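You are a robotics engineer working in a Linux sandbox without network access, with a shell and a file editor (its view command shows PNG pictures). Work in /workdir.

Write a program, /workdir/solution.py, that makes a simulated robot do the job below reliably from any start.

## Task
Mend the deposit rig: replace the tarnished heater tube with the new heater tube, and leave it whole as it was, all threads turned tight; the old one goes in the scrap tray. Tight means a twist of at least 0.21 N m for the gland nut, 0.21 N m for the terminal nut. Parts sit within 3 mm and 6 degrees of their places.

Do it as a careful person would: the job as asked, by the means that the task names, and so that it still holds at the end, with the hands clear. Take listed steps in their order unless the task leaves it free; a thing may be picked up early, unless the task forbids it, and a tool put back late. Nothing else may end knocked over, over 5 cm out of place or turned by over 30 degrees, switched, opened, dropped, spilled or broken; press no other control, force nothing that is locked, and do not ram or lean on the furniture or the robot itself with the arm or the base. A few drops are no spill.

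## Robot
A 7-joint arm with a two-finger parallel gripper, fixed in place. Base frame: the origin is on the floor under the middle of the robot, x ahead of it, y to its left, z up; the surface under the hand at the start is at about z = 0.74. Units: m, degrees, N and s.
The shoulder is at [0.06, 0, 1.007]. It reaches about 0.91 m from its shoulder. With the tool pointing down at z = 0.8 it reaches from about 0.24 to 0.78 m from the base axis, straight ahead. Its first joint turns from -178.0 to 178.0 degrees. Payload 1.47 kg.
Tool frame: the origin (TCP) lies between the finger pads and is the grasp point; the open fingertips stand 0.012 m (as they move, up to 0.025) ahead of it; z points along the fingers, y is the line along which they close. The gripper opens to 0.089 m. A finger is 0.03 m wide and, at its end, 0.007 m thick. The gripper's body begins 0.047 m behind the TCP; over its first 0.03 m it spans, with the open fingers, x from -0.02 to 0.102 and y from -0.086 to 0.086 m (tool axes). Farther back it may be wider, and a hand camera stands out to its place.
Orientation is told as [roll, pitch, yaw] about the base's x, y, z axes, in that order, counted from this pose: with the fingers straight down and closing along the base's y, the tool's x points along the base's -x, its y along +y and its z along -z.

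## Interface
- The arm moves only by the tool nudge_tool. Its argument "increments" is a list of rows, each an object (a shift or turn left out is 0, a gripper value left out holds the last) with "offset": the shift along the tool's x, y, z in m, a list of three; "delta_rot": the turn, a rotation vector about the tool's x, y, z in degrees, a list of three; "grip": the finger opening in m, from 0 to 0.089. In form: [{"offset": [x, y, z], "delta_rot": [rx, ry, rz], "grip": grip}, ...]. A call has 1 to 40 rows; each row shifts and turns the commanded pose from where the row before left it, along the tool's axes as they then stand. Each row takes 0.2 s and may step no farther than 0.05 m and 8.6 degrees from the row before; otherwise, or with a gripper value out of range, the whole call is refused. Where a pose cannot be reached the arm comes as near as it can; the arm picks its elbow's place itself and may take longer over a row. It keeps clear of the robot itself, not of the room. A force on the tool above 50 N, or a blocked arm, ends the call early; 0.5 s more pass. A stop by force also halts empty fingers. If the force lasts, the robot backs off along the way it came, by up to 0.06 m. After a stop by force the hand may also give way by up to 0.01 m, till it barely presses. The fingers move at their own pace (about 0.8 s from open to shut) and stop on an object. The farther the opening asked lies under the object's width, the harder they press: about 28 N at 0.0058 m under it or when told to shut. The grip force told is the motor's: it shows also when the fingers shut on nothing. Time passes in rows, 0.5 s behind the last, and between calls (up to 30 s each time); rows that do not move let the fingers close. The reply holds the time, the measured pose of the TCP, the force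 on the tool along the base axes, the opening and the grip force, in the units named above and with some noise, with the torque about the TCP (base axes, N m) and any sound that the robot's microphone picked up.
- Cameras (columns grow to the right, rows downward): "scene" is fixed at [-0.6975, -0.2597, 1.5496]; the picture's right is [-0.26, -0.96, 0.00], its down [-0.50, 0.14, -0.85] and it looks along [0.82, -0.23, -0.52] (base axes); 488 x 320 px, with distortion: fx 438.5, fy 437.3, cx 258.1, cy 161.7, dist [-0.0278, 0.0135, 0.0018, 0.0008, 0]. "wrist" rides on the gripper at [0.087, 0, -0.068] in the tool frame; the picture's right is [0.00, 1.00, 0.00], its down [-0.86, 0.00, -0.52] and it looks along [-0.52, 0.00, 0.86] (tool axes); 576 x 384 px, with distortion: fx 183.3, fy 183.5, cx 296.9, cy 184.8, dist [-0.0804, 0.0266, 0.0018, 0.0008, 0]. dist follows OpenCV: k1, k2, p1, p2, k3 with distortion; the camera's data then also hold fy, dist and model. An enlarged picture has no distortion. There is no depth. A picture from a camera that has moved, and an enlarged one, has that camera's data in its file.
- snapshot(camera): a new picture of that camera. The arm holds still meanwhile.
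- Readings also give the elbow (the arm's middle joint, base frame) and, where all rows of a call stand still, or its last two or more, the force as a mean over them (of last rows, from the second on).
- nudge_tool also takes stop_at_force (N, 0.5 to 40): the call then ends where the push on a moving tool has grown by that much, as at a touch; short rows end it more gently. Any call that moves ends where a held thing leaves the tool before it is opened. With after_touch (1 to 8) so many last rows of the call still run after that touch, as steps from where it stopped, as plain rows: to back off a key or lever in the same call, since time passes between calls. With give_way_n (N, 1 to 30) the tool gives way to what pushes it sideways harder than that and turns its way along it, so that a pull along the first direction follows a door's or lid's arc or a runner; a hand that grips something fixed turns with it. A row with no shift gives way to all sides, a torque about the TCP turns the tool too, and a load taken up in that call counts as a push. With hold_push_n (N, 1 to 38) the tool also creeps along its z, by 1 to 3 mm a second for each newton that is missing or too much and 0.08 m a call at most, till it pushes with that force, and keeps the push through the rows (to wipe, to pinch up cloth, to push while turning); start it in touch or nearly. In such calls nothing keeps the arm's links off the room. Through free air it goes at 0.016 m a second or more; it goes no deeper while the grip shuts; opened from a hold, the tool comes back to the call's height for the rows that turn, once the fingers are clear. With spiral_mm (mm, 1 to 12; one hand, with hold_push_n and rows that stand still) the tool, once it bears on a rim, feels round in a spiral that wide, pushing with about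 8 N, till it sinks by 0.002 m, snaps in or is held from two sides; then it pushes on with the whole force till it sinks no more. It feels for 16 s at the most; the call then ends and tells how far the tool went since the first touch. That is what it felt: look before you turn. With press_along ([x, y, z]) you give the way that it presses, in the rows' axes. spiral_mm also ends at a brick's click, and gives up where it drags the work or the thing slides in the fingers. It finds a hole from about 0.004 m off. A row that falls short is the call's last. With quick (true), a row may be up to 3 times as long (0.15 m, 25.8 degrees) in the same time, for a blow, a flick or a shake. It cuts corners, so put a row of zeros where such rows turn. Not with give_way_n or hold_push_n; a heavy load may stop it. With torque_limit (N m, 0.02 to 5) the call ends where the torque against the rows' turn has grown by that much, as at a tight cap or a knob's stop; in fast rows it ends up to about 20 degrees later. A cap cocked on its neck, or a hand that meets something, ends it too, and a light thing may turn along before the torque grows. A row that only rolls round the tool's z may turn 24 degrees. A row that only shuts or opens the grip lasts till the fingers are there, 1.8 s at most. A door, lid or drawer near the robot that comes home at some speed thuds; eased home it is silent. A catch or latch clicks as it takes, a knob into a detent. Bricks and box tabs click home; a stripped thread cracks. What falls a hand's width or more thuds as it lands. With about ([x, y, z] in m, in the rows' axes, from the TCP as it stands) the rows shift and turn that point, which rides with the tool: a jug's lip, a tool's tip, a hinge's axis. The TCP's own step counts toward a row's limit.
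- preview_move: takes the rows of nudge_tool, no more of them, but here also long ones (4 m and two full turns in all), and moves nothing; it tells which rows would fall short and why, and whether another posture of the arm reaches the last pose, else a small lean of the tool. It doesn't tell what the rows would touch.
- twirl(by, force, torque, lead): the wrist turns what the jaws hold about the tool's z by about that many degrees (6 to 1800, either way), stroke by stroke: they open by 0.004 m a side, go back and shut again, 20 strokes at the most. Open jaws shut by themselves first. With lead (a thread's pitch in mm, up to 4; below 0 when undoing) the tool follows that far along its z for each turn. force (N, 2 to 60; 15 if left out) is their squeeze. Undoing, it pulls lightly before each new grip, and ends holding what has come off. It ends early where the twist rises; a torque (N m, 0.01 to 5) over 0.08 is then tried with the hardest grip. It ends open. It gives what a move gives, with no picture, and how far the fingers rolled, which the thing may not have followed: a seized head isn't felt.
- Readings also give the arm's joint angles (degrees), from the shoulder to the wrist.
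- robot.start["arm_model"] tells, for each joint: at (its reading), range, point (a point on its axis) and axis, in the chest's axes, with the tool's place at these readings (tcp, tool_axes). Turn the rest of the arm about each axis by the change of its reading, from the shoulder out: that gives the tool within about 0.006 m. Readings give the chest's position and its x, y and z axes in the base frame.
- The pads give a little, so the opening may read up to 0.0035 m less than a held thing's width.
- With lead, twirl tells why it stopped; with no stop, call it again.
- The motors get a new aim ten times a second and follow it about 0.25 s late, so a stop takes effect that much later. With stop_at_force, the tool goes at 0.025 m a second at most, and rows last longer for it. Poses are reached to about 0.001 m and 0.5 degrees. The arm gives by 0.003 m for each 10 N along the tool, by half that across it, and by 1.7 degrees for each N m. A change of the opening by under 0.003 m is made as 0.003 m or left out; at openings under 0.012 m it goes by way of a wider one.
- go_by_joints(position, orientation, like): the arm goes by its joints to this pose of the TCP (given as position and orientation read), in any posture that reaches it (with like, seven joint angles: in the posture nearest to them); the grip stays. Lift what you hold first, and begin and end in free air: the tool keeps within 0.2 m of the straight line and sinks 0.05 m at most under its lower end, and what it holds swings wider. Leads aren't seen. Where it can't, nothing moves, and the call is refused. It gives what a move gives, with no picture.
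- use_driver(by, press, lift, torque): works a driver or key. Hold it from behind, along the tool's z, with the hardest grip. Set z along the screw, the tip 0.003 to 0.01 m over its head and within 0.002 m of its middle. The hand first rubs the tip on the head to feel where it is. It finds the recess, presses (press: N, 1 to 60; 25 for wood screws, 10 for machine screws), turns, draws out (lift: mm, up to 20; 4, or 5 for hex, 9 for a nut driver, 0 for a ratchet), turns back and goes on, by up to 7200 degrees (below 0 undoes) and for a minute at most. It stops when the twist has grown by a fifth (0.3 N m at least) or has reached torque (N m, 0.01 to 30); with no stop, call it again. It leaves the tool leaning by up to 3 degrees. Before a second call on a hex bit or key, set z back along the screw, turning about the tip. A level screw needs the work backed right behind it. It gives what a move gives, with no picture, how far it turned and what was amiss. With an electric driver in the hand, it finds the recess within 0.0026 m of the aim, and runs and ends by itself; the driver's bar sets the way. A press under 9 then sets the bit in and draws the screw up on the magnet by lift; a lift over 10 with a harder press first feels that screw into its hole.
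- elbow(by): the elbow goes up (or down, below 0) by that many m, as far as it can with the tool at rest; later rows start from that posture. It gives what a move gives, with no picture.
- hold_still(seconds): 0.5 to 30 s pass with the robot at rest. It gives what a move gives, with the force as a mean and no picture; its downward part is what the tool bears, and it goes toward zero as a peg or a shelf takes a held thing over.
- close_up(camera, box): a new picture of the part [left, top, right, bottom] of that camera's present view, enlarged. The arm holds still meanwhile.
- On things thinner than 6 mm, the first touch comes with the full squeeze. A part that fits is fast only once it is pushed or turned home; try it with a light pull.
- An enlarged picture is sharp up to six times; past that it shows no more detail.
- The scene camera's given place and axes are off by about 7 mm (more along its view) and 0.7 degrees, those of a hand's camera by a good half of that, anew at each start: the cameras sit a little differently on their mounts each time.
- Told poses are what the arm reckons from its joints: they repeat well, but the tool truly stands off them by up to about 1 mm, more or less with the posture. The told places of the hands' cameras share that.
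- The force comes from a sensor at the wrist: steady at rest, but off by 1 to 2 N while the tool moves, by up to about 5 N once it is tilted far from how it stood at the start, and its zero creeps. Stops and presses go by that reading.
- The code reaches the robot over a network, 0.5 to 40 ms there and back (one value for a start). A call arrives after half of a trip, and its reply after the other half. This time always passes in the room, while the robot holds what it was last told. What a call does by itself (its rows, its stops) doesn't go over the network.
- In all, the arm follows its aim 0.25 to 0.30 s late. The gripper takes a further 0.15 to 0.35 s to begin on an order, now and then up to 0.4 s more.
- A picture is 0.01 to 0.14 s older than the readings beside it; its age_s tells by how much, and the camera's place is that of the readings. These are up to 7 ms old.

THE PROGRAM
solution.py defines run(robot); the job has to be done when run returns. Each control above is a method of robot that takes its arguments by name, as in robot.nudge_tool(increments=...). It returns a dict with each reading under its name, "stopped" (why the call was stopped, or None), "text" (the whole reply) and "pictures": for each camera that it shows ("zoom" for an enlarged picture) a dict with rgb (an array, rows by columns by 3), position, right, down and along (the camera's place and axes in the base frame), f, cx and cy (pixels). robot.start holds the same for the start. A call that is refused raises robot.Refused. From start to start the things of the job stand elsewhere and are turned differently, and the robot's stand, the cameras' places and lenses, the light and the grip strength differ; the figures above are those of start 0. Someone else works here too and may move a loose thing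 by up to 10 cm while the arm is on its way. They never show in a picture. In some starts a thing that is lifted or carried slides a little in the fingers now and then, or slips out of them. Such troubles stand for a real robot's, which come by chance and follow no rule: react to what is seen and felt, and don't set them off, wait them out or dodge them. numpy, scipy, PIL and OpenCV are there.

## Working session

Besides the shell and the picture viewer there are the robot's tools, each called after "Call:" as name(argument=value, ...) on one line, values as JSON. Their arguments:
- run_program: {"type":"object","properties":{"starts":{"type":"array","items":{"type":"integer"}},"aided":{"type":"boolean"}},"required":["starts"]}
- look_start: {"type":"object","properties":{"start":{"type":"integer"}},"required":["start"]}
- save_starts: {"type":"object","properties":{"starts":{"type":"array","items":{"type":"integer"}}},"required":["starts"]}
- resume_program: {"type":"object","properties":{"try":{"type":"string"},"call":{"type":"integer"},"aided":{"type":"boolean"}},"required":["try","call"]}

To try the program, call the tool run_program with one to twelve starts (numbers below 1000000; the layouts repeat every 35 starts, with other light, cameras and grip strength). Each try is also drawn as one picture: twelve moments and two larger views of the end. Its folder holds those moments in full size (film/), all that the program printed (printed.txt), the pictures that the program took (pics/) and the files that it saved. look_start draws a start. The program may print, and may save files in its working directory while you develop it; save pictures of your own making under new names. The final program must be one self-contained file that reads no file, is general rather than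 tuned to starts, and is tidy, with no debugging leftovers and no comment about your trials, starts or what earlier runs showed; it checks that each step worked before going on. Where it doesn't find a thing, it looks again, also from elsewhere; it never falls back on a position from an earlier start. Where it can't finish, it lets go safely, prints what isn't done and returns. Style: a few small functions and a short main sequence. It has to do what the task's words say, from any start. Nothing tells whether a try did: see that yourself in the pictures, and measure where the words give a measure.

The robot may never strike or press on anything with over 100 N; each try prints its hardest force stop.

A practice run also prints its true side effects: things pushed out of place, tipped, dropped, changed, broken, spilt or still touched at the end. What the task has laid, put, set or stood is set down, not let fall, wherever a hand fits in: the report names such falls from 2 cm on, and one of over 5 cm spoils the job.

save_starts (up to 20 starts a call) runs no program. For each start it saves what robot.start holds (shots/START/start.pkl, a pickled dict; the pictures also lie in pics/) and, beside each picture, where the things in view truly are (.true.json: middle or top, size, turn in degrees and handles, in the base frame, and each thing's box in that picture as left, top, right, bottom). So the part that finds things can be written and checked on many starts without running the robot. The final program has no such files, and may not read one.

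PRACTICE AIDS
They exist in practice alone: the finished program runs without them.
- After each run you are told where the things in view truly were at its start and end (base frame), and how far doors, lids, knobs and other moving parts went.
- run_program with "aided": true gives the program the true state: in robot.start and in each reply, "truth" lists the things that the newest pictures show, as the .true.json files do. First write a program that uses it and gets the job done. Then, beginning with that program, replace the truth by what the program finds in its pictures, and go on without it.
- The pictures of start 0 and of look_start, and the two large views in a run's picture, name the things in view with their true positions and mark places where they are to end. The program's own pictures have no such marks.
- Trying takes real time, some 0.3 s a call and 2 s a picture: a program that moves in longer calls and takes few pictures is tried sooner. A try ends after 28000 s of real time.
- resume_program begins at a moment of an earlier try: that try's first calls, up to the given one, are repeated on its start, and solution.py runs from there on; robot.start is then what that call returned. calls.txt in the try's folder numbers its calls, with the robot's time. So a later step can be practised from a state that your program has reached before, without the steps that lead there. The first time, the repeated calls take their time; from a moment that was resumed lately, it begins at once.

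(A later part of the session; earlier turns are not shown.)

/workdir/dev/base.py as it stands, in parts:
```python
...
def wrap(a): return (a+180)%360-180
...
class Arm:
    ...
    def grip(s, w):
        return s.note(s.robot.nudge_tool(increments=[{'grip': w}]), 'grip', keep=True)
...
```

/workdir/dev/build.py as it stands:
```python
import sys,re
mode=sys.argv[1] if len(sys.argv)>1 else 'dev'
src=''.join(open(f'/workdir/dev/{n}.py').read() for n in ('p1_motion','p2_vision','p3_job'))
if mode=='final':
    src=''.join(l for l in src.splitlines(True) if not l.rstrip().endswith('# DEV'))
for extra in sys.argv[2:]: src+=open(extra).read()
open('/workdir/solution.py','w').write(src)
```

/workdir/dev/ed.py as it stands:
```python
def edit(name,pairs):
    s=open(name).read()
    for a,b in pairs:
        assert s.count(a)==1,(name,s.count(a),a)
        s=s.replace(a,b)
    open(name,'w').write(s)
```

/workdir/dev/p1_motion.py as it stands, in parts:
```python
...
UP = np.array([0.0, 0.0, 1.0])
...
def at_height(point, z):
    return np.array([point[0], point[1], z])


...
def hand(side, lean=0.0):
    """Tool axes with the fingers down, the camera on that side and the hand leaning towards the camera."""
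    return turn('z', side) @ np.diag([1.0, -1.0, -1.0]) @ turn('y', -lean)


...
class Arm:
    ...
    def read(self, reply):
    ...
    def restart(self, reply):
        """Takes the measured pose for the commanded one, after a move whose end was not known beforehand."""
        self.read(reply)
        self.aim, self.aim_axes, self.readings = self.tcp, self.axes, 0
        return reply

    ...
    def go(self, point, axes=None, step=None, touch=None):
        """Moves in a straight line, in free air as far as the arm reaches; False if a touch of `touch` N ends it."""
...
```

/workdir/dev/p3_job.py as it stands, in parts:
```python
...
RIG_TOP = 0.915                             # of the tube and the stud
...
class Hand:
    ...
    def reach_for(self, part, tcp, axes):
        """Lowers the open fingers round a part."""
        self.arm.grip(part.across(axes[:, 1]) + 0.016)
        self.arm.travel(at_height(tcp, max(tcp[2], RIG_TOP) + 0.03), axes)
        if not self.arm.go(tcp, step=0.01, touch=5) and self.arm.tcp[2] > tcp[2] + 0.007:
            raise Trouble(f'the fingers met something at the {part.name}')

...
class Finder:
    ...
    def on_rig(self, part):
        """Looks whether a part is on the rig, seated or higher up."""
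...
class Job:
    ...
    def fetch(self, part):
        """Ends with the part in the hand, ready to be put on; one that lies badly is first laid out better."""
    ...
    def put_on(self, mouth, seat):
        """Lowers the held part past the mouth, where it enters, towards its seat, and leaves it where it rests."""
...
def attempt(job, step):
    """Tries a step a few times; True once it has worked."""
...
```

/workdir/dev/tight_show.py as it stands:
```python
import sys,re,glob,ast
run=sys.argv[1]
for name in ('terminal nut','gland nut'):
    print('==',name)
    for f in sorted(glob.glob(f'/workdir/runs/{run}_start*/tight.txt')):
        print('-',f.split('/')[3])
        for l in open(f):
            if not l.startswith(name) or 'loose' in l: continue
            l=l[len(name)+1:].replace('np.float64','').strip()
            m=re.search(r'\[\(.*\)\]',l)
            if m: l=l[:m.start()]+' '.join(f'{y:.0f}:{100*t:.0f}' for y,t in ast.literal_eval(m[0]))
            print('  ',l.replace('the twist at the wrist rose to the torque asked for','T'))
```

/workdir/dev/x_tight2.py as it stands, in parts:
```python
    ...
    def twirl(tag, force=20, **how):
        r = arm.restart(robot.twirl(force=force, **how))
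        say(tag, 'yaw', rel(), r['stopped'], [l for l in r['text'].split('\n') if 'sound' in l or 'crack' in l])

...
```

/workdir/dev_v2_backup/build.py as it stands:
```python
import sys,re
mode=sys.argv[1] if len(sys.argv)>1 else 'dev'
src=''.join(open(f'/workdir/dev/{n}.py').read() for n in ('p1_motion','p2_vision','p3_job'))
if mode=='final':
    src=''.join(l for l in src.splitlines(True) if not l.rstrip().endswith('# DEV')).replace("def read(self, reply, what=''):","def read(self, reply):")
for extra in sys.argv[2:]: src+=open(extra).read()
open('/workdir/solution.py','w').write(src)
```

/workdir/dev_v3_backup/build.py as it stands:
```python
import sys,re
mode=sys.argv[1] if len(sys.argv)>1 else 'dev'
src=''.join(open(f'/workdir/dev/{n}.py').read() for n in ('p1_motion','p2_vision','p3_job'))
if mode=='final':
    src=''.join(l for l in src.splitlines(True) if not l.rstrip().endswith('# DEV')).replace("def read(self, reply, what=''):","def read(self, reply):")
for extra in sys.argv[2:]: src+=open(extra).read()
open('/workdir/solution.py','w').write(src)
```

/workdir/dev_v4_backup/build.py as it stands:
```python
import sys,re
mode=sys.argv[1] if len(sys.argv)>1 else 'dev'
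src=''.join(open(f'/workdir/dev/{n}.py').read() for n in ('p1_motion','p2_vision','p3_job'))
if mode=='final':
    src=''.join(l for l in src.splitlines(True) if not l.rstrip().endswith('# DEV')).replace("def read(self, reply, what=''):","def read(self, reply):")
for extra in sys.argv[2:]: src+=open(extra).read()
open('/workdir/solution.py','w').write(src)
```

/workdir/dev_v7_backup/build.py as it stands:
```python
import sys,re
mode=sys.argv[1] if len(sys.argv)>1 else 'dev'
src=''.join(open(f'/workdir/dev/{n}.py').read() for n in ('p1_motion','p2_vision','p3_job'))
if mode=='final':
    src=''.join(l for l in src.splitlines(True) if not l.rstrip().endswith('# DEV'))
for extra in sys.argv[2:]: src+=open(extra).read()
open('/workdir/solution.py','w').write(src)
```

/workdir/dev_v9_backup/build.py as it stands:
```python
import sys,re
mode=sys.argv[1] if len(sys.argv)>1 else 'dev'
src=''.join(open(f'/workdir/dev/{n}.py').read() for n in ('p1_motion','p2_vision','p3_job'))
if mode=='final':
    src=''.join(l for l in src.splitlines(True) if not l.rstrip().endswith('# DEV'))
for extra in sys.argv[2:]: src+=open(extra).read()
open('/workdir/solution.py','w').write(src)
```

```bash
cd /workdir/dev
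cat > x_tight3.py <<'EOF'


def _yaw(job, part, key='yaw'):
    r = job.arm.robot.snapshot(camera='wrist')
    return [i[key] for i in r['truth'] if i['name'] == part.name][0]


def _torques(job, n=5, s=0.5):
    return [job.arm.robot.hold_still(seconds=s)['wrist_torque'][2] for _ in range(n)]


def run(robot):
    job = Job(robot)
    arm, bench = job.arm, job.bench
    part, period = bench.gland, 30
    attempt(job, job.survey)
    attempt(job, partial(job.take_off, bench.nut))
    attempt(job, partial(job.take_off, bench.bar))
    job.find.part(part)
    job.hand.reach_for(part, part.place + part.hold * UP, hand(bench.yaw))
    start, y0 = arm.aim, _yaw(job, part)
    out = open('tight.txt', 'a')

    def say(*a):
        print(part.name, *a, file=out, flush=True)

    def rel():
        return wrap(_yaw(job, part) - y0)

    def roll(by, rate):
        n = int(np.ceil(abs(by) / rate))
        return arm.restart(robot.nudge_tool(increments=[{'delta_rot': [0, 0, by / n]}] * n))

    def at(side):
        arm.grip(part.size[0] + 0.012)
        arm.go(start, hand(side), touch=5)

    def flats(near):
        at(near + (_yaw(job, part) + period / 2 - near + period / 2) % period - period / 2)
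        arm.grip(0.0)

    def curve(tag, steps, rate=1.0):
        points = []
        for by in steps:
            roll(by, rate)
            t = _torques(job)
            points.append((rel(), round(float(np.mean(t) - zero), 3)))
        say(tag, points)

    def strokes(tag, count):
        points = []
        for k in range(count):
            at(bench.yaw + 33)
            arm.grip(0.0)
            roll(66, 2)
            points.append((rel(), 0))
        say(tag, points)

    zero = np.mean(_torques(job, 3))
    flats(bench.yaw)
    curve('orig', [1, 1, 2, 2, 2, 2])
    strokes('strokes', 8)
    flats(bench.yaw - 10)
    curve('undo', [-1, -2] + [-3] * 11)
    curve('again', [3] * 13)
    at(bench.yaw)
    arm.go(start + 0.06 * UP)
    attempt(job, partial(job.take_off, part))
    attempt(job, partial(job.take_off, bench.bush))
    job.find.part(part)
    job.fetch(part)
    job.put_on(at_height(part.home, RIG_TOP), part.home)
    job.find.on_rig(part)
    job.hand.reach_for(part, at_height(part.home, part.place[2] + part.hold), hand(bench.yaw))
    stop = arm.twirl(by=600, lead=part.pitch, torque=0.3)
    y0 = _yaw(job, part)
    say('nobush', stop, _yaw(job, part, 'centre'), arm.tcp[2])
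    start = at_height(start, arm.tcp[2])
    arm.restart(robot.twirl(by=-36, force=20, lead=-part.pitch))
    flats(bench.yaw + 20)
    curve('nobush', [3] * 16)
    strokes('nobush strokes', 3)
    flats(bench.yaw - 10)
    curve('nobush undo', [-1, -2] + [-4] * 9)
    at(bench.yaw)
    arm.go(start + 0.06 * UP)
EOF
python build.py final x_tight3.py && cd .. && python -c "import solution"
```

```text
(no output)
```

Call:
run_program(starts=[227,228,229,245], aided=true)

```text
start 227: the program crashed; ended at 896 s after 405 calls; force stops 0; side effects: none; picture: runs/055_start227/film.png
truly, at the start (base frame, m): new heater tube middle [0.574, -0.267, 0.824], turned -174.0 degrees; bus bar middle [0.449, -0.421, 0.895], turned -45.0 degrees; gland nut middle [0.41, -0.382, 0.867], turned -45.0 degrees; terminal nut middle [0.449, -0.421, 0.908], turned -45.0 degrees; tarnished heater tube middle [0.41, -0.382, 0.834], turned -45.0 degrees; tray top [0.262, -0.587, 0.744], turned -135.0 degrees; heater tube holder middle [0.597, -0.264, 0.762], turned -174.0 degrees
truly, at the end (base frame, m): new heater tube middle [0.574, -0.267, 0.824], turned -174.0 degrees; insulator bush middle [0.192, -0.403, 0.748], turned -47.0 degrees; bus bar middle [0.14, -0.452, 0.745], turned -45.0 degrees; gland nut middle [0.291, -0.4, 0.753], turned 167.0 degrees; terminal nut middle [0.34, -0.255, 0.748], turned 70.0 degrees; tarnished heater tube middle [0.41, -0.382, 0.834], turned -45.0 degrees; tray top [0.262, -0.587, 0.744], turned -135.0 degrees; scrap tray middle [0.262, -0.587, 0.751], turned -135.0 degrees; heater tube holder middle [0.597, -0.264, 0.762], turned -174.0 degrees; leaflet middle [0.583, -0.633, 0.873], turned -126.0 degrees
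Traceback (most recent call last):
  File "solution.py", line 1360, in run
    job.fetch(part)
    ~~~~~~~~~^^^^^^
  File "solution.py", line 1142, in fetch
    if self.take_from_table(part):
       ~~~~~~~~~~~~~~~~~~~~^^^^^^
  File "solution.py", line 1117, in take_from_table
    self.hand.take(part, plan.tcp, plan.axes, setting_for(part, plan.axes))
    ~~~~~~~~~~~~~~^^^^^^^^^^^^^^^^^^^^^^^^^^^^^^^^^^^^^^^^^^^^^^^^^^^^^^^^^
  File "solution.py", line 747, in take
    self.note(part, setting)
    ~~~~~~~~~^^^^^^^^^^^^^^^
  File "solution.py", line 757, in note
    self.make_sure()
    ~~~~~~~~~~~~~~^^
  File "solution.py", line 766, in make_sure
    raise Trouble(f'the {self.part.name} is not in the fingers')
<run_path>.Trouble: the gland nut is not in the fingers

start 228: the program crashed; ended at 888 s after 405 calls; force stops 0; side effects: none; picture: runs/055_start228/film.png
truly, at the start (base frame, m): new heater tube middle [0.643, 0.232, 0.824], turned -94.0 degrees; bus bar middle [0.615, 0.02, 0.895], turned 0.0 degrees; gland nut middle [0.56, 0.02, 0.867], turned 0.0 degrees; terminal nut middle [0.615, 0.02, 0.908], turned 0.0 degrees; tray top [0.6, -0.23, 0.744], turned -90.0 degrees
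truly, at the end (base frame, m): new heater tube middle [0.643, 0.232, 0.824], turned -94.0 degrees; insulator bush middle [0.419, -0.149, 0.748], turned 0.0 degrees; bus bar middle [0.418, -0.217, 0.745], turned 0.0 degrees; gland nut middle [0.468, -0.014, 0.753], turned 42.0 degrees; terminal nut middle [0.421, 0.062, 0.748], turned 126.0 degrees; tarnished heater tube middle [0.56, 0.02, 0.835], turned 0.0 degrees; tray top [0.6, -0.23, 0.744], turned -90.0 degrees; scrap tray middle [0.6, -0.23, 0.751], turned -90.0 degrees; heater tube holder middle [0.644, 0.256, 0.762], turned -94.0 degrees
Traceback (most recent call last):
  File "solution.py", line 1360, in run
    job.fetch(part)
    ~~~~~~~~~^^^^^^
  File "solution.py", line 1142, in fetch
    if self.take_from_table(part):
       ~~~~~~~~~~~~~~~~~~~~^^^^^^
  File "solution.py", line 1117, in take_from_table
    self.hand.take(part, plan.tcp, plan.axes, setting_for(part, plan.axes))
    ~~~~~~~~~~~~~~^^^^^^^^^^^^^^^^^^^^^^^^^^^^^^^^^^^^^^^^^^^^^^^^^^^^^^^^^
  File "solution.py", line 747, in take
    self.note(part, setting)
    ~~~~~~~~~^^^^^^^^^^^^^^^
  File "solution.py", line 757, in note
    self.make_sure()
    ~~~~~~~~~~~~~~^^
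  File "solution.py", line 766, in make_sure
    raise Trouble(f'the {self.part.name} is not in the fingers')
<run_path>.Trouble: the gland nut is not in the fingers

start 229: the program crashed; ended at 945 s after 410 calls; force stops 0; side effects: none; picture: runs/055_start229/film.png
truly, at the start (base frame, m): new heater tube middle [0.652, -0.16, 0.824], turned -77.0 degrees; bus bar middle [0.615, -0.28, 0.895], turned 0.0 degrees; gland nut middle [0.56, -0.28, 0.867], turned 0.0 degrees; terminal nut middle [0.615, -0.28, 0.908], turned 0.0 degrees; tarnished heater tube middle [0.56, -0.28, 0.834], turned 0.0 degrees; tray top [0.6, -0.53, 0.744], turned -90.0 degrees
truly, at the end (base frame, m): new heater tube middle [0.652, -0.16, 0.824], turned -77.0 degrees; insulator bush middle [0.419, -0.45, 0.748], turned 0.0 degrees; bus bar middle [0.518, -0.4, 0.745], turned 3.0 degrees; gland nut middle [0.47, -0.349, 0.753], turned 150.0 degrees; terminal nut middle [0.422, -0.239, 0.748], turned 95.0 degrees; tarnished heater tube middle [0.56, -0.28, 0.835], turned 0.0 degrees; tray top [0.6, -0.53, 0.744], turned -90.0 degrees; scrap tray middle [0.6, -0.53, 0.751], turned -90.0 degrees; heater tube holder middle [0.647, -0.137, 0.762], turned -77.0 degrees; leaflet middle [0.864, -0.298, 0.873], turned -83.0 degrees
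Mishap: a move was stopped: stopped in row 14: the held thing left the tool.
Traceback (most recent call last):
  File "solution.py", line 1360, in run
    job.fetch(part)
    ~~~~~~~~~^^^^^^
  File "solution.py", line 1142, in fetch
    if self.take_from_table(part):
       ~~~~~~~~~~~~~~~~~~~~^^^^^^
  File "solution.py", line 1117, in take_from_table
    self.hand.take(part, plan.tcp, plan.axes, setting_for(part, plan.axes))
    ~~~~~~~~~~~~~~^^^^^^^^^^^^^^^^^^^^^^^^^^^^^^^^^^^^^^^^^^^^^^^^^^^^^^^^^
  File "solution.py", line 747, in take
    self.note(part, setting)
    ~~~~~~~~~^^^^^^^^^^^^^^^
  File "solution.py", line 757, in note
    self.make_sure()
    ~~~~~~~~~~~~~~^^
  File "solution.py", line 766, in make_sure
    raise Trouble(f'the {self.part.name} is not in the fingers')
<run_path>.Trouble: the gland nut is not in the fingers

start 245: the program ran to its end; ended at 1298 s after 677 calls; force stops 0; side effects: none; picture: runs/055_start245/film.png
truly, at the start (base frame, m): new heater tube middle [0.509, -0.551, 0.824], turned 176.0 degrees; bus bar middle [0.37, -0.565, 0.895], turned -90.0 degrees; gland nut middle [0.37, -0.51, 0.867], turned -90.0 degrees; terminal nut middle [0.37, -0.565, 0.908], turned -90.0 degrees; tarnished heater tube middle [0.37, -0.51, 0.834], turned -90.0 degrees; tray top [0.12, -0.55, 0.744], turned 180.0 degrees
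truly, at the end (base frame, m): new heater tube middle [0.509, -0.551, 0.824], turned 176.0 degrees; insulator bush middle [-0.105, -0.44, 0.748], turned -108.0 degrees; bus bar middle [0.13, -0.371, 0.745], turned -90.0 degrees; gland nut middle [0.37, -0.51, 0.868], turned 17.0 degrees; terminal nut middle [0.412, -0.37, 0.748], turned -125.0 degrees; tarnished heater tube middle [0.37, -0.51, 0.835], turned -90.0 degrees; tray top [0.12, -0.55, 0.744], turned 180.0 degrees; heater tube holder middle [0.533, -0.553, 0.762], turned 176.0 degrees; scrap tray middle [0.12, -0.55, 0.751], turned 180.0 degrees; leaflet middle [0.284, -0.828, 0.873], turned -168.0 degrees
Mishap: a move was stopped: stopped in row 7: the held thing left the tool.
```

```bash
cd /workdir && cp dev/solution_final_v10.py solution.py && python dev/tight_show.py 055
```

```text
== terminal nut
- 055_start227
- 055_start228
- 055_start229
- 055_start245
== gland nut
- 055_start227
   orig -1:-8 -2:6 -4:-4 -5:7 -7:9 -9:20
   strokes -10:0 -12:0 -13:0 -14:0 -15:0 -16:0 -16:0 -17:0
   undo -17:0 -16:-8 -13:-23 -10:-6 -7:-11 -3:-0 -1:6 3:12 6:-1 9:4 12:-2 15:1 18:1
   again 15:2 12:3 9:4 6:4 3:2 0:4 -3:8 -5:-0 -8:11 -10:20 -11:20 -12:30 -12:20
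- 055_start228
   orig -1:3 -2:6 -4:16 -6:8 -7:6 -9:22
   strokes -11:0 -12:0 -13:0 -14:0 -15:0 -16:0 -16:0 -17:0
   undo -17:-3 -16:-9 -15:-16 -14:-16 -13:-15 -12:-8 -11:-3 -10:-3 -10:-6 -9:3 -9:-2 -9:1 -9:10
   again -10:17 -10:12 -11:20 -11:12 -11:12 -11:-1 -11:-2 -11:-4 -10:-0 -11:20 -12:26 -12:27 -12:14
- 055_start229
   orig -1:4 -2:6 -4:5 -5:3 -7:8 -9:16
   strokes -10:0 -12:0 -13:0 -14:0 -15:0 -15:0 -16:0 -17:0
   undo -16:-10 -16:-15 -15:-12 -14:-13 -13:-11 -12:-8 -11:-6 -11:-6 -10:-6 -10:-1 -10:3 -9:4 -9:4
   again -10:26 -11:14 -11:19 -11:20 -12:10 -12:6 -12:-0 -12:-11 -11:-6 -11:16 -12:19 -13:9 -13:24
- 055_start245
   orig -1:2 -2:3 -4:7 -6:8 -7:14 -9:12
   strokes -11:0 -12:0 -13:0 -14:0 -15:0 -15:0 -16:0 -17:0
   undo -16:-1 -16:-11 -15:-13 -14:-22 -13:-10 -12:-5 -11:-9 -10:-5 -10:-5 -9:-8 -9:1 -9:-5 -9:14
   again -9:18 -10:17 -10:24 -10:20 -11:11 -11:9 -11:2 -11:-5 -10:-8 -11:18 -11:21 -12:24 -12:13
   nobush T [0.37, -0.51, 0.867] 0.8889
   nobush 30:2 27:6 24:8 21:12 18:11 16:12 13:19 10:21 7:29 4:27 1:21 0:46 0:44 0:32 0:32 0:25
   nobush strokes 0:0 0:0 0:0
   nobush undo 1:-22 2:-20 6:-24 10:-19 14:-16 18:-13 22:-6 26:-3 30:1 34:0 38:1
```

```bash
cd /workdir/dev
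cat > x_tight4.py <<'EOF'


def _true(job, name):
    r = job.arm.robot.snapshot(camera='wrist')
    return [i for i in r['truth'] if i['name'] == name][0]


def _torques(job, n=3, s=0.5):
    return [job.arm.robot.hold_still(seconds=s)['wrist_torque'][2] for _ in range(n)]


def run(robot):
    job = Job(robot)
    arm, bench = job.arm, job.bench
    part, period = bench.gland, 30
    attempt(job, job.survey)
    attempt(job, partial(job.take_off, bench.nut))
    attempt(job, partial(job.take_off, bench.bar))
    job.find.part(part)
    job.hand.reach_for(part, part.place + part.hold * UP, hand(bench.yaw))
    start, y0 = arm.aim, _true(job, part.name)['yaw']
    out = open('tight.txt', 'a')

    def say(*a):
        print(part.name, *a, file=out, flush=True)

    def state():
        t = _true(job, part.name)
        return f"{wrap(t['yaw'] - y0):.0f}{'^' if t['centre'][2] > 0.8675 else ''}"

    def roll(by, rate, **how):
        n = int(np.ceil(abs(by) / rate))
        return arm.restart(robot.nudge_tool(increments=[{'delta_rot': [0, 0, by / n]}] * n, **how))

    def at(side):
        arm.grip(part.size[0] + 0.012)
        arm.go(start, hand(side), touch=5)

    def flats(near):
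        at(near + (_true(job, part.name)['yaw'] + period / 2 - near + period / 2) % period - period / 2)
        arm.grip(0.0)

    def curve(tag, steps, rate=1.0):
        points = []
        for by in steps:
            roll(by, rate)
            t = _torques(job)
            points.append(f'{state()}:{100 * (np.mean(t) - zero):.0f}')
        say(tag, ' '.join(points))

    def strokes(tag, count, rate, **how):
        points = []
        for k in range(count):
            at(bench.yaw + 33)
            arm.grip(0.0)
            r = roll(66, rate, **how)
            points.append(state() + (' SOUND ' + r['text'].split('sound')[1][:40] if 'sound' in r['text'] else ''))
        say(tag, ' '.join(points))

    zero = np.mean(_torques(job, 3))
    flats(bench.yaw - 10)
    curve('up', [-2] * 12)
    curve('down', [2] * 16)
    order = [('r2', 2), ('r5', 5), ('r11', 11), ('r22', 22)]
    shift = int(robot.start['position'][0] * 1e4) % 4
    for tag, rate in order[shift:] + order[:shift]:
        strokes(tag, 6, rate)
    strokes('r2', 8, 2)
    at(bench.yaw)
    flats(bench.yaw - 25)
    curve('undo', [-3] * 18, 3)
    at(bench.yaw)
    arm.go(start + 0.06 * UP)
EOF
python build.py final x_tight4.py && cd .. && python -c "import solution"
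```

```text
(no output)
```

Call:
run_program(starts=[246,247,248,249,250,251], aided=true)

```text
start 246: the program ran to its end; ended at 830 s after 492 calls; force stops 0; side effects: none; picture: runs/056_start246/film.png
truly, at the start (base frame, m): new heater tube middle [0.262, 0.587, 0.824], turned -54.0 degrees; bus bar middle [0.385, 0.555, 0.895], turned 45.0 degrees; gland nut middle [0.346, 0.516, 0.867], turned 45.0 degrees; terminal nut middle [0.385, 0.555, 0.908], turned 45.0 degrees; tarnished heater tube middle [0.346, 0.516, 0.834], turned 45.0 degrees; tray top [0.552, 0.368, 0.744], turned -45.0 degrees
truly, at the end (base frame, m): new heater tube middle [0.262, 0.587, 0.824], turned -54.0 degrees; insulator bush middle [0.347, 0.516, 0.865], turned 43.0 degrees; bus bar middle [0.415, 0.248, 0.745], turned 45.0 degrees; gland nut middle [0.346, 0.516, 0.867], turned 33.0 degrees; terminal nut middle [0.22, 0.448, 0.748], turned 9.0 degrees; tarnished heater tube middle [0.346, 0.516, 0.834], turned 45.0 degrees; tray top [0.552, 0.368, 0.744], turned -45.0 degrees; heater tube holder middle [0.248, 0.606, 0.762], turned -54.0 degrees; leaflet middle [0.543, 0.751, 0.873], turned -33.0 degrees; scrap tray middle [0.552, 0.368, 0.751], turned -45.0 degrees

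start 247: the program ran to its end; ended at 853 s after 495 calls; force stops 0; side effects: none; picture: runs/056_start247/film.png
truly, at the start (base frame, m): new heater tube middle [0.695, -0.266, 0.824], turned -68.0 degrees; bus bar middle [0.565, -0.33, 0.895], turned 0.0 degrees; gland nut middle [0.51, -0.33, 0.867], turned 0.0 degrees; terminal nut middle [0.565, -0.33, 0.908], turned 0.0 degrees; tray top [0.55, -0.58, 0.744], turned -90.0 degrees
truly, at the end (base frame, m): new heater tube middle [0.695, -0.266, 0.824], turned -68.0 degrees; insulator bush middle [0.51, -0.33, 0.865], turned -3.0 degrees; bus bar middle [0.369, -0.569, 0.745], turned 0.0 degrees; gland nut middle [0.51, -0.33, 0.867], turned -12.0 degrees; terminal nut middle [0.369, -0.288, 0.748], turned 132.0 degrees; tarnished heater tube middle [0.51, -0.33, 0.834], turned 0.0 degrees; tray top [0.55, -0.58, 0.744], turned -90.0 degrees; heater tube holder middle [0.686, -0.244, 0.762], turned -68.0 degrees; scrap tray middle [0.55, -0.58, 0.751], turned -90.0 degrees; leaflet middle [0.918, -0.2, 0.873], turned -92.0 degrees
Mishap: a move was stopped: stopped in row 7: the held thing left the tool.

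start 248: the program ran to its end; ended at 863 s after 492 calls; force stops 0; side effects: none; picture: runs/056_start248/film.png
truly, at the start (base frame, m): new heater tube middle [0.536, 0.196, 0.824], turned -72.0 degrees; bus bar middle [0.665, 0.07, 0.895], turned 0.0 degrees; gland nut middle [0.61, 0.07, 0.867], turned 0.0 degrees; terminal nut middle [0.665, 0.07, 0.908], turned 0.0 degrees; tray top [0.65, -0.18, 0.744], turned -90.0 degrees
truly, at the end (base frame, m): new heater tube middle [0.536, 0.196, 0.824], turned -72.0 degrees; insulator bush middle [0.61, 0.07, 0.865], turned -3.0 degrees; bus bar middle [0.472, -0.17, 0.745], turned 1.0 degrees; gland nut middle [0.61, 0.07, 0.867], turned -11.0 degrees; terminal nut middle [0.469, 0.109, 0.748], turned 134.0 degrees; tarnished heater tube middle [0.61, 0.07, 0.834], turned 0.0 degrees; tray top [0.65, -0.18, 0.744], turned -90.0 degrees; heater tube holder middle [0.528, 0.219, 0.762], turned -72.0 degrees; scrap tray middle [0.65, -0.18, 0.751], turned -90.0 degrees; leaflet middle [0.957, 0.096, 0.873], turned -103.0 degrees

start 249: the program ran to its end; ended at 879 s after 495 calls; force stops 0; side effects: none; picture: runs/056_start249/film.png
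truly, at the start (base frame, m): new heater tube middle [0.67, 0.276, 0.824], turned -67.0 degrees; bus bar middle [0.665, 0.07, 0.895], turned 0.0 degrees; gland nut middle [0.61, 0.07, 0.867], turned 0.0 degrees; terminal nut middle [0.665, 0.07, 0.908], turned 0.0 degrees; tray top [0.65, -0.18, 0.744], turned -90.0 degrees
truly, at the end (base frame, m): new heater tube middle [0.67, 0.276, 0.824], turned -67.0 degrees; insulator bush middle [0.61, 0.07, 0.865], turned -2.0 degrees; bus bar middle [0.584, -0.03, 0.745], turned 4.0 degrees; gland nut middle [0.61, 0.07, 0.867], turned -11.0 degrees; terminal nut middle [0.471, 0.112, 0.748], turned 135.0 degrees; tarnished heater tube middle [0.61, 0.07, 0.834], turned 0.0 degrees; tray top [0.65, -0.18, 0.744], turned -90.0 degrees; heater tube holder middle [0.661, 0.298, 0.762], turned -67.0 degrees; scrap tray middle [0.65, -0.18, 0.751], turned -90.0 degrees; leaflet middle [0.939, 0.056, 0.873], turned -78.0 degrees
Mishap: a move was stopped: stopped in row 12: the held thing left the tool.

start 250: the program ran to its end; ended at 842 s after 492 calls; force stops 0; side effects: none; picture: runs/056_start250/film.png
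truly, at the start (base frame, m): new heater tube middle [0.245, 0.533, 0.824], turned -41.0 degrees; bus bar middle [0.421, 0.52, 0.895], turned 45.0 degrees; gland nut middle [0.382, 0.481, 0.867], turned 45.0 degrees; terminal nut middle [0.421, 0.52, 0.908], turned 45.0 degrees; tarnished heater tube middle [0.382, 0.481, 0.834], turned 45.0 degrees; tray top [0.587, 0.332, 0.744], turned -45.0 degrees
truly, at the end (base frame, m): new heater tube middle [0.245, 0.533, 0.824], turned -41.0 degrees; insulator bush middle [0.382, 0.481, 0.865], turned 43.0 degrees; bus bar middle [0.453, 0.212, 0.745], turned 45.0 degrees; gland nut middle [0.382, 0.481, 0.867], turned 33.0 degrees; terminal nut middle [0.254, 0.411, 0.748], turned 10.0 degrees; tarnished heater tube middle [0.382, 0.481, 0.834], turned 45.0 degrees; tray top [0.587, 0.332, 0.744], turned -45.0 degrees; heater tube holder middle [0.227, 0.548, 0.762], turned -41.0 degrees; scrap tray middle [0.587, 0.332, 0.751], turned -45.0 degrees; leaflet middle [0.586, 0.786, 0.873], turned -55.0 degrees

start 251: the program ran to its end; ended at 867 s after 492 calls; force stops 0; side effects: none; picture: runs/056_start251/film.png
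truly, at the start (base frame, m): new heater tube middle [0.639, -0.288, 0.824], turned -157.0 degrees; bus bar middle [0.52, -0.421, 0.895], turned -45.0 degrees; gland nut middle [0.481, -0.382, 0.867], turned -45.0 degrees; terminal nut middle [0.52, -0.421, 0.908], turned -45.0 degrees; tray top [0.332, -0.587, 0.744], turned -135.0 degrees
truly, at the end (base frame, m): new heater tube middle [0.639, -0.288, 0.824], turned -157.0 degrees; insulator bush middle [0.481, -0.382, 0.865], turned -47.0 degrees; bus bar middle [0.212, -0.453, 0.745], turned -45.0 degrees; gland nut middle [0.481, -0.382, 0.867], turned -55.0 degrees; terminal nut middle [0.41, -0.255, 0.748], turned 82.0 degrees; tarnished heater tube middle [0.481, -0.382, 0.834], turned -45.0 degrees; tray top [0.332, -0.587, 0.744], turned -135.0 degrees; heater tube holder middle [0.661, -0.278, 0.762], turned -157.0 degrees; scrap tray middle [0.332, -0.587, 0.751], turned -135.0 degrees; leaflet middle [0.717, -0.618, 0.873], turned -150.0 degrees
```

```bash
cd /workdir && cp dev/solution_final_v10.py solution.py && python dev/tight_show.py 056 | sed -n '/gland/,$p'
```

```text
== gland nut
- 056_start246
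   up 2:2 4:8 6:-0 8:2 10:2 12:-1 14:0 16:-0 18:-2 20:-0 22:-1 24^:0
   down 22^:-1 20:-1 18:-1 16:0 14:-0 12:-3 10:1 8:0 6:-1 4:7 2:0 0:9 -2:-6 -4:9 -5:6 -7:10
   r22 -9 -9 -10 -11 -11 -12
   r2 -13 -14 -15 -16 -17 -18
   r5 -18 -18 -18 -18 -19 -19
   r11 -19 -19 -19 -19 -19 -19
   r2 -20 -20 -20 -20 -21 -21 -21 -22
   undo -21:-20 -20:-13 -19:-17 -19:-16 -18:-12 -18:-6 -17:-3 -17:1 -17:4 -17:-1 -17:8 -16:-12 -16:-14 -15:-17 -14:-13 -13:-15 -13:-10 -12:-13
- 056_start247
   up 2:-3 4:-1 6:-3 8:-3 10:-2 12:1 14:0 16:-1 18:-2 20:-1 22:-1 24^:-3
   down 22^:-2 20:0 18:-2 16:-1 14:-0 12:-0 10:0 8:2 6:2 4:2 2:-1 0:7 -2:9 -4:4 -6:14 -7:8
   r5 -8 -10 -10 -11 -12 -13
   r11 -13 -13 -14 -14 -14 -15
   r22 -15 -15 -15 -16 -16 -16
   r2 -17 -17 -18 -18 -19 -19
   r2 -19 -20 -20 -20 -21 -21 -21 -21
   undo -21:-23 -20:-26 -19:-22 -19:-11 -18:-4 -18:-8 -17:-8 -17:-10 -17:-10 -17:-1 -17:7 -16:-7 -15:-17 -14:-14 -14:-9 -13:-16 -12:-12 -12:-6
- 056_start248
   up 2:3 4:10 6:1 8:-2 10:-0 12:-2 14:-2 16:-2 18:-1 20:-0 22:0 24^:1
   down 22:0 20:-1 18:-0 16:-1 14:1 12:-3 10:-0 8:-2 6:7 4:10 2:9 0:5 -2:8 -4:-1 -6:0 -8:13
   r2 -10 -11 -13 -14 -15 -16
   r5 -16 -17 -17 -17 -17 -18
   r11 -18 -18 -18 -18 -18 -18
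   r22 -18 -18 -19 -19 -19 -19
   r2 -19 -20 -20 -20 -21 -21 -21 -21
   undo -21:-20 -20:-19 -19:-14 -19:-16 -18:-12 -18:-15 -17:-9 -17:-12 -17:-8 -17:5 -17:-5 -16:-14 -15:-17 -14:-25 -13:-16 -13:-17 -12:-8 -11:-2
- 056_start249
   up 2:-10 4:9 6:-3 8:-1 10:-1 12:-2 14:4 16:-1 18:2 20:1 22^:-0 24^:1
   down 22:0 20:1 18:2 16:-0 14:-2 12:4 10:1 8:1 6:-0 4:9 2:4 0:9 -2:1 -4:17 -5:13 -7:9
   r11 -8 -9 -9 -10 -10 -11
   r22 -12 -12 -13 -13 -13 -14
   r2 -15 -16 -16 -17 -18 -18
   r5 -18 -19 -19 -19 -19 -19
   r2 -20 -20 -20 -20 -21 -21 -21 -22
   undo -21:-17 -20:-18 -19:-16 -19:-9 -18:-13 -18:-8 -17:1 -17:-4 -17:1 -17:0 -16:8 -16:-8 -15:-10 -14:-9 -14:-10 -13:-8 -12:-7 -11:-2
- 056_start250
   up 2:2 4:4 6:2 8:-0 10:2 12:-1 14:0 16:-1 18:-2 20:-2 22^:0 24^:-2
   down 22:-2 20:1 18:0 16:0 14:-2 12:-1 10:1 8:-1 6:1 4:3 2:-3 0:1 -2:10 -3:8 -5:12 -7:15
   r11 -8 -9 -9 -10 -10 -11
   r22 -13 -13 -13 -14 -14 -14
   r2 -15 -16 -17 -17 -18 -18
   r5 -19 -19 -19 -19 -19 -19
   r2 -20 -20 -20 -21 -21 -21 -21 -22
   undo -21:-26 -20:-16 -19:-20 -19:-14 -18:-9 -18:-1 -17:-13 -17:-10 -17:-10 -17:-9 -17:1 -16:-11 -15:-14 -14:-18 -14:-13 -13:-8 -12:-11 -12:-9
- 056_start251
   up 2:2 4:3 6:3 8:-3 10:-1 12:1 14:-0 16:-1 18:-1 20:0 22:1 24^:0
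   down 22:-1 20:0 18:1 16:3 14:3 12:2 10:4 8:5 6:1 4:0 2:6 0:2 -2:4 -3:11 -5:10 -7:21
   r2 -9 -11 -13 -14 -15 -16
   r5 -16 -17 -17 -18 -18 -18
   r11 -18 -18 -18 -18 -18 -18
   r22 -18 -18 -18 -18 -19 -19
   r2 -19 -19 -20 -20 -20 -21 -21 -21
   undo -20:-9 -19:-19 -19:-17 -18:-6 -17:-8 -17:-8 -17:-7 -16:-12 -16:-8 -16:5 -16:8 -15:-10 -14:-12 -13:-7 -13:-4 -12:-4 -11:-7 -10:-4
```

```bash
cd /workdir/dev
cp -r ../dev ../dev_v10b_backup 2>/dev/null; cat ed.py; grep -n "def twirl" -A 10 p1_motion.py; grep -n "def tighten" -A 8 p3_job.py; grep -n "pitch: float" -B2 -A3 p3_job.py; grep -n "self.nut = " -A3 p3_job.py; tail -5 p2_vision.py | cat -A | cut -c1-80; head -5 p3_job.py | cat -A | cut -c1-80
```

```text
def edit(name,pairs):
    s=open(name).read()
    for a,b in pairs:
        assert s.count(a)==1,(name,s.count(a),a)
        s=s.replace(a,b)
    open(name,'w').write(s)
210:    def twirl(self, **how):
211-        """Turns a nut until something ends that, and tells what; now and then the hand is set back on its axis."""
212-        start = self.aim
213-        for _ in range(7):
214-            stop = self.restart(self.robot.twirl(force=20, **how))['stopped']
215-            if stop or self.width > 0.06:
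216-                break
217-            self.go(at_height(start, min(self.aim[2], start[2] + 0.006)), hand(camera_side(self.aim_axes)), touch=5)
218-        return stop or ''
219-
220-    def unfold(self, point):
538:    def tighten(self, part):
539-        if not (self.find.on_rig(part) and part.on_thread()):
540-            raise Trouble(f'the {part.name} is not on its thread')
541-        self.hand.reach_for(part, at_height(part.home, part.place[2] + part.hold), hand(self.bench.yaw))
542-        if 'torque asked for' not in self.arm.twirl(by=600, lead=part.pitch, torque=0.3):
543-            raise Trouble(f'the {part.name} has not come tight')
544-
545-    def take_from_rig(self, part):
546-        if part.on_thread():
24-    seat: float                             # height of its foot in the whole rig
25-    rest: float                             # ... and at most, when it has only been put on
26:    pitch: float = 0.0                      # of its thread, in mm
27-    park: float = -0.1                      # how far to the left of the rig it is best laid aside
28-    home: object = None                     # where its foot belongs
29-    home_way: object = None                 # ... and the direction of its length there
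109:        self.nut = Part('terminal nut', NUT, RED, (0.028, 0.028, 0.017), 0.012, 0.028, 0.900, 0.911, 1.25, 0.05)
110-        self.bar = Part('bus bar', BAR, COPPER, (0.134, 0.022, 0.010), 0.005, 0.0265, 0.890, 0.894, 0, -0.25)
111-        self.gland = Part('gland nut', GLAND, BRASS, (0.030, 0.030, 0.025), 0.012, 0.033, 0.855, 0.864, 1.5)
112-        self.bush = Part('insulator bush', BUSH, TEAL, (0.015, 0.015, 0.017), 0.012, 0.035, 0.857, 0.862)
    for guess in sorted(guesses, key=lambda g: -g[0]):$
        if all(apart(guess[1], other[1]) > 0.05 for other in best):$
            best.append(guess)$
    return best[:3]$
$
$
$
# ---------------------------------------------------------------- the things on
$
SPAN = 0.055                                # from the bore to the post$
```

```bash
cd /workdir/dev && python - <<'EOF'
from ed import edit
edit('p1_motion.py',[("""        return stop or ''

""","""        return stop or ''

    def wring(self, by):
        \"\"\"Shuts the jaws and rolls them on, slowly while they bite; returns the greatest twist that they kept up.\"\"\"
        idle, twists = self.reply['wrist_torque'][2], [0.0]
        self.grip(0.0)
        while by > 0:
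            step = SLOW if np.mean(twists[-2:]) > BITE else 4
            reply = self.restart(self.robot.nudge_tool(increments=[{'delta_rot': [0, 0, step]}]))
            twists.append(reply['wrist_torque'][2] - idle)
            by -= step
        self.twists = twists  # DEV
        return np.convolve(twists, np.ones(8) / 8).max()

""")])
s=open('p3_job.py').read(); open('p3_job.py','w').write(s[1:] if s.startswith('\n\n') else s)
EOF
cat > x_tight5.py <<'EOF'


SLOW, BITE = 1, 0.2


def _yaw(job, part):
    r = job.arm.robot.snapshot(camera='wrist')
    return [i['yaw'] for i in r['truth'] if i['name'] == part.name][0]


def _probe(job, part, strokes):
    arm, robot, bench = job.arm, job.arm.robot, job.bench
    job.find.part(part)
    job.hand.reach_for(part, part.place + part.hold * UP, hand(bench.yaw))
    start, y0 = arm.aim, _yaw(job, part)
    out, raw = open('tight.txt', 'a'), open('raw.txt', 'a')
    arm.restart(robot.twirl(by=-100, force=20, lead=-part.pitch))
    arm.twirl(by=600, lead=part.pitch, torque=0.3)
    t0, log = arm.reply['time_s'], [f'{wrap(_yaw(job, part) - y0):.0f}']
    for k in range(strokes):
        arm.go(start, hand(bench.yaw + 32), touch=5)
        twist = arm.wring(64)
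        print(part.name, np.round(arm.twists, 2).tolist(), file=raw, flush=True)
        arm.grip(part.size[0] + 0.012)
        log.append(f"{wrap(_yaw(job, part) - y0):.0f}/{twist:.2f}/{arm.reply['time_s'] - t0:.0f}s")
    print(part.name, SLOW, BITE, ' '.join(log), file=out, flush=True)
    arm.go(start, hand(bench.yaw), touch=5)
    arm.go(start + 0.06 * UP)


def run(robot):
    global SLOW, BITE
    job = Job(robot)
    bench = job.bench
    attempt(job, job.survey)
    SLOW, BITE = [(1, 0.2), (0.6, 0.2), (2, 0.2), (1, 0.14)][int(abs(bench.bore[0]) * 1e5) % 4]
    _probe(job, bench.nut, 3)
    attempt(job, partial(job.take_off, bench.nut))
    attempt(job, partial(job.take_off, bench.bar))
    _probe(job, bench.gland, 10)
EOF
sed -i 's/self.twists = twists  # DEV/self.twists = twists/' p1_motion.py && python build.py final x_tight5.py && sed -i 's/self.twists = twists$/self.twists = twists  # DEV/' p1_motion.py && cd .. && python -c "import solution"
```

```text
(no output)
```

Call:
run_program(starts=[252,253,254,255,256,257,258,259], aided=true)

```text
start 252: the program ran to its end; ended at 1128 s after 832 calls; force stops 0; side effects: none; picture: runs/057_start252/film.png
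truly, at the start (base frame, m): new heater tube middle [0.43, 0.467, 0.824], turned -112.0 degrees; bus bar middle [0.565, 0.27, 0.895], turned 0.0 degrees; gland nut middle [0.51, 0.27, 0.867], turned 0.0 degrees; terminal nut middle [0.565, 0.27, 0.908], turned 0.0 degrees; tray top [0.55, 0.02, 0.744], turned -90.0 degrees
truly, at the end (base frame, m): new heater tube middle [0.43, 0.467, 0.824], turned -112.0 degrees; insulator bush middle [0.51, 0.27, 0.865], turned -5.0 degrees; bus bar middle [0.368, 0.03, 0.745], turned 0.0 degrees; gland nut middle [0.51, 0.27, 0.867], turned -27.0 degrees; terminal nut middle [0.37, 0.31, 0.748], turned -28.0 degrees; tarnished heater tube middle [0.51, 0.27, 0.834], turned 0.0 degrees; tray top [0.55, 0.02, 0.744], turned -90.0 degrees; heater tube holder middle [0.439, 0.489, 0.762], turned -112.0 degrees; scrap tray middle [0.55, 0.02, 0.751], turned -90.0 degrees; leaflet middle [0.847, 0.351, 0.873], turned -109.0 degrees
Mishap: the terminal nut has not come off its thread.

start 253: the program ran to its end; ended at 1051 s after 827 calls; force stops 0; side effects: none; picture: runs/057_start253/film.png
truly, at the start (base frame, m): new heater tube middle [0.356, 0.451, 0.824], turned -57.0 degrees; bus bar middle [0.527, 0.484, 0.895], turned 45.0 degrees; gland nut middle [0.488, 0.445, 0.867], turned 45.0 degrees; terminal nut middle [0.527, 0.484, 0.908], turned 45.0 degrees; tray top [0.693, 0.297, 0.744], turned -45.0 degrees; heater tube holder middle [0.343, 0.471, 0.762], turned -57.0 degrees
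truly, at the end (base frame, m): new heater tube middle [0.356, 0.451, 0.824], turned -57.0 degrees; insulator bush middle [0.488, 0.445, 0.865], turned 40.0 degrees; bus bar middle [0.557, 0.177, 0.745], turned 45.0 degrees; gland nut middle [0.488, 0.445, 0.867], turned 18.0 degrees; terminal nut middle [0.385, 0.351, 0.748], turned 145.0 degrees; tarnished heater tube middle [0.488, 0.446, 0.834], turned 45.0 degrees; tray top [0.693, 0.297, 0.744], turned -45.0 degrees; heater tube holder middle [0.343, 0.471, 0.762], turned -57.0 degrees; scrap tray middle [0.693, 0.297, 0.751], turned -45.0 degrees; leaflet middle [0.768, 0.668, 0.873], turned -38.0 degrees
Mishap: the terminal nut has not come off its thread.

start 254: the program ran to its end; ended at 1326 s after 998 calls; force stops 0; side effects: none; picture: runs/057_start254/film.png
truly, at the start (base frame, m): new heater tube middle [0.676, 0.057, 0.824], turned -57.0 degrees; bus bar middle [0.565, -0.13, 0.895], turned 0.0 degrees; gland nut middle [0.51, -0.13, 0.867], turned 0.0 degrees; terminal nut middle [0.565, -0.13, 0.908], turned 0.0 degrees; tray top [0.55, -0.38, 0.744], turned -90.0 degrees
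truly, at the end (base frame, m): new heater tube middle [0.676, 0.057, 0.824], turned -57.0 degrees; insulator bush middle [0.51, -0.13, 0.865], turned -5.0 degrees; bus bar middle [0.37, -0.37, 0.745], turned 0.0 degrees; gland nut middle [0.51, -0.13, 0.867], turned -27.0 degrees; terminal nut middle [0.371, -0.089, 0.748], turned 73.0 degrees; tarnished heater tube middle [0.51, -0.13, 0.834], turned 0.0 degrees; tray top [0.55, -0.38, 0.744], turned -90.0 degrees; scrap tray middle [0.55, -0.38, 0.751], turned -90.0 degrees; heater tube holder middle [0.663, 0.077, 0.762], turned -57.0 degrees; leaflet middle [0.906, -0.139, 0.873], turned -86.0 degrees
Mishap: the terminal nut does not come up.

start 255: the program ran to its end; ended at 1299 s after 1055 calls; force stops 0; side effects: none; picture: runs/057_start255/film.png
truly, at the start (base frame, m): new heater tube middle [0.524, -0.311, 0.824], turned -112.0 degrees; bus bar middle [0.52, -0.492, 0.895], turned -45.0 degrees; gland nut middle [0.481, -0.453, 0.867], turned -45.0 degrees; terminal nut middle [0.52, -0.492, 0.908], turned -45.0 degrees; tray top [0.332, -0.658, 0.744], turned -135.0 degrees
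truly, at the end (base frame, m): new heater tube middle [0.524, -0.311, 0.824], turned -112.0 degrees; insulator bush middle [0.481, -0.453, 0.865], turned -51.0 degrees; bus bar middle [0.212, -0.524, 0.745], turned -45.0 degrees; gland nut middle [0.481, -0.453, 0.867], turned -73.0 degrees; terminal nut middle [0.41, -0.326, 0.748], turned 46.0 degrees; tarnished heater tube middle [0.481, -0.453, 0.834], turned -45.0 degrees; tray top [0.332, -0.658, 0.744], turned -135.0 degrees; heater tube holder middle [0.533, -0.288, 0.762], turned -112.0 degrees; leaflet middle [0.683, -0.675, 0.873], turned -146.0 degrees; scrap tray middle [0.332, -0.658, 0.751], turned -135.0 degrees
Mishap: the terminal nut has not come off its thread.

start 256: the program ran to its end; ended at 1026 s after 829 calls; force stops 0; side effects: none; picture: runs/057_start256/film.png
truly, at the start (base frame, m): new heater tube middle [0.618, -0.131, 0.824], turned -61.0 degrees; bus bar middle [0.615, -0.28, 0.895], turned 0.0 degrees; gland nut middle [0.56, -0.28, 0.867], turned 0.0 degrees; terminal nut middle [0.615, -0.28, 0.908], turned 0.0 degrees; tray top [0.6, -0.53, 0.744], turned -90.0 degrees; heater tube holder middle [0.606, -0.11, 0.762], turned -61.0 degrees
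truly, at the end (base frame, m): new heater tube middle [0.618, -0.131, 0.824], turned -61.0 degrees; insulator bush middle [0.56, -0.28, 0.865], turned -5.0 degrees; bus bar middle [0.416, -0.519, 0.745], turned -1.0 degrees; gland nut middle [0.56, -0.28, 0.867], turned -26.0 degrees; terminal nut middle [0.422, -0.237, 0.748], turned 73.0 degrees; tarnished heater tube middle [0.56, -0.28, 0.834], turned 0.0 degrees; tray top [0.6, -0.53, 0.744], turned -90.0 degrees; heater tube holder middle [0.606, -0.11, 0.762], turned -61.0 degrees; scrap tray middle [0.6, -0.53, 0.751], turned -90.0 degrees; leaflet middle [0.862, -0.407, 0.873], turned -82.0 degrees
Mishap: the terminal nut has not come off its thread.

start 257: the program ran to its end; ended at 1121 s after 836 calls; force stops 0; side effects: none; picture: runs/057_start257/film.png
truly, at the start (base frame, m): new heater tube middle [0.465, 0.571, 0.824], turned -92.0 degrees; bus bar middle [0.565, 0.37, 0.895], turned 0.0 degrees; gland nut middle [0.51, 0.37, 0.867], turned 0.0 degrees; terminal nut middle [0.565, 0.37, 0.908], turned 0.0 degrees; tarnished heater tube middle [0.51, 0.37, 0.834], turned 0.0 degrees; tray top [0.55, 0.12, 0.744], turned -90.0 degrees
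truly, at the end (base frame, m): new heater tube middle [0.465, 0.571, 0.824], turned -92.0 degrees; insulator bush middle [0.51, 0.37, 0.865], turned -5.0 degrees; bus bar middle [0.37, 0.13, 0.745], turned 0.0 degrees; gland nut middle [0.51, 0.37, 0.867], turned -27.0 degrees; terminal nut middle [0.371, 0.41, 0.748], turned -34.0 degrees; tarnished heater tube middle [0.51, 0.37, 0.834], turned 0.0 degrees; tray top [0.55, 0.12, 0.744], turned -90.0 degrees; heater tube holder middle [0.466, 0.595, 0.762], turned -92.0 degrees; scrap tray middle [0.55, 0.12, 0.751], turned -90.0 degrees; leaflet middle [0.826, 0.475, 0.873], turned -87.0 degrees
Mishap: the terminal nut has not come off its thread.
Mishap: the terminal nut has not come off its thread.

start 258: the program ran to its end; ended at 770 s after 494 calls; force stops 0; side effects: none; picture: runs/057_start258/film.png
truly, at the start (base frame, m): new heater tube middle [0.315, 0.526, 0.824], turned -32.0 degrees; bus bar middle [0.491, 0.52, 0.895], turned 45.0 degrees; gland nut middle [0.453, 0.481, 0.867], turned 45.0 degrees; terminal nut middle [0.491, 0.52, 0.908], turned 45.0 degrees; tarnished heater tube middle [0.453, 0.481, 0.834], turned 45.0 degrees; tray top [0.658, 0.332, 0.744], turned -45.0 degrees
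truly, at the end (base frame, m): new heater tube middle [0.315, 0.526, 0.824], turned -32.0 degrees; insulator bush middle [0.453, 0.481, 0.865], turned 42.0 degrees; bus bar middle [0.523, 0.212, 0.745], turned 45.0 degrees; gland nut middle [0.453, 0.481, 0.867], turned 22.0 degrees; terminal nut middle [0.326, 0.41, 0.748], turned 146.0 degrees; tarnished heater tube middle [0.453, 0.481, 0.834], turned 45.0 degrees; tray top [0.658, 0.332, 0.744], turned -45.0 degrees; heater tube holder middle [0.294, 0.539, 0.762], turned -32.0 degrees; scrap tray middle [0.658, 0.332, 0.751], turned -45.0 degrees; leaflet middle [0.776, 0.647, 0.873], turned -41.0 degrees

start 259: the program ran to its end; ended at 745 s after 490 calls; force stops 0; side effects: none; picture: runs/057_start259/film.png
truly, at the start (base frame, m): new heater tube middle [0.578, -0.431, 0.824], turned -131.0 degrees; bus bar middle [0.449, -0.492, 0.895], turned -45.0 degrees; gland nut middle [0.41, -0.453, 0.867], turned -45.0 degrees; terminal nut middle [0.449, -0.492, 0.908], turned -45.0 degrees; tarnished heater tube middle [0.41, -0.453, 0.834], turned -45.0 degrees; tray top [0.261, -0.658, 0.744], turned -135.0 degrees
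truly, at the end (base frame, m): new heater tube middle [0.578, -0.431, 0.824], turned -131.0 degrees; insulator bush middle [0.41, -0.453, 0.865], turned -49.0 degrees; bus bar middle [0.142, -0.519, 0.745], turned -46.0 degrees; gland nut middle [0.41, -0.453, 0.867], turned -68.0 degrees; terminal nut middle [0.341, -0.325, 0.748], turned 47.0 degrees; tarnished heater tube middle [0.41, -0.453, 0.834], turned -45.0 degrees; tray top [0.261, -0.658, 0.744], turned -135.0 degrees; heater tube holder middle [0.594, -0.413, 0.762], turned -131.0 degrees; scrap tray middle [0.261, -0.658, 0.751], turned -135.0 degrees; leaflet middle [0.76, -0.641, 0.873], turned -140.0 degrees
```

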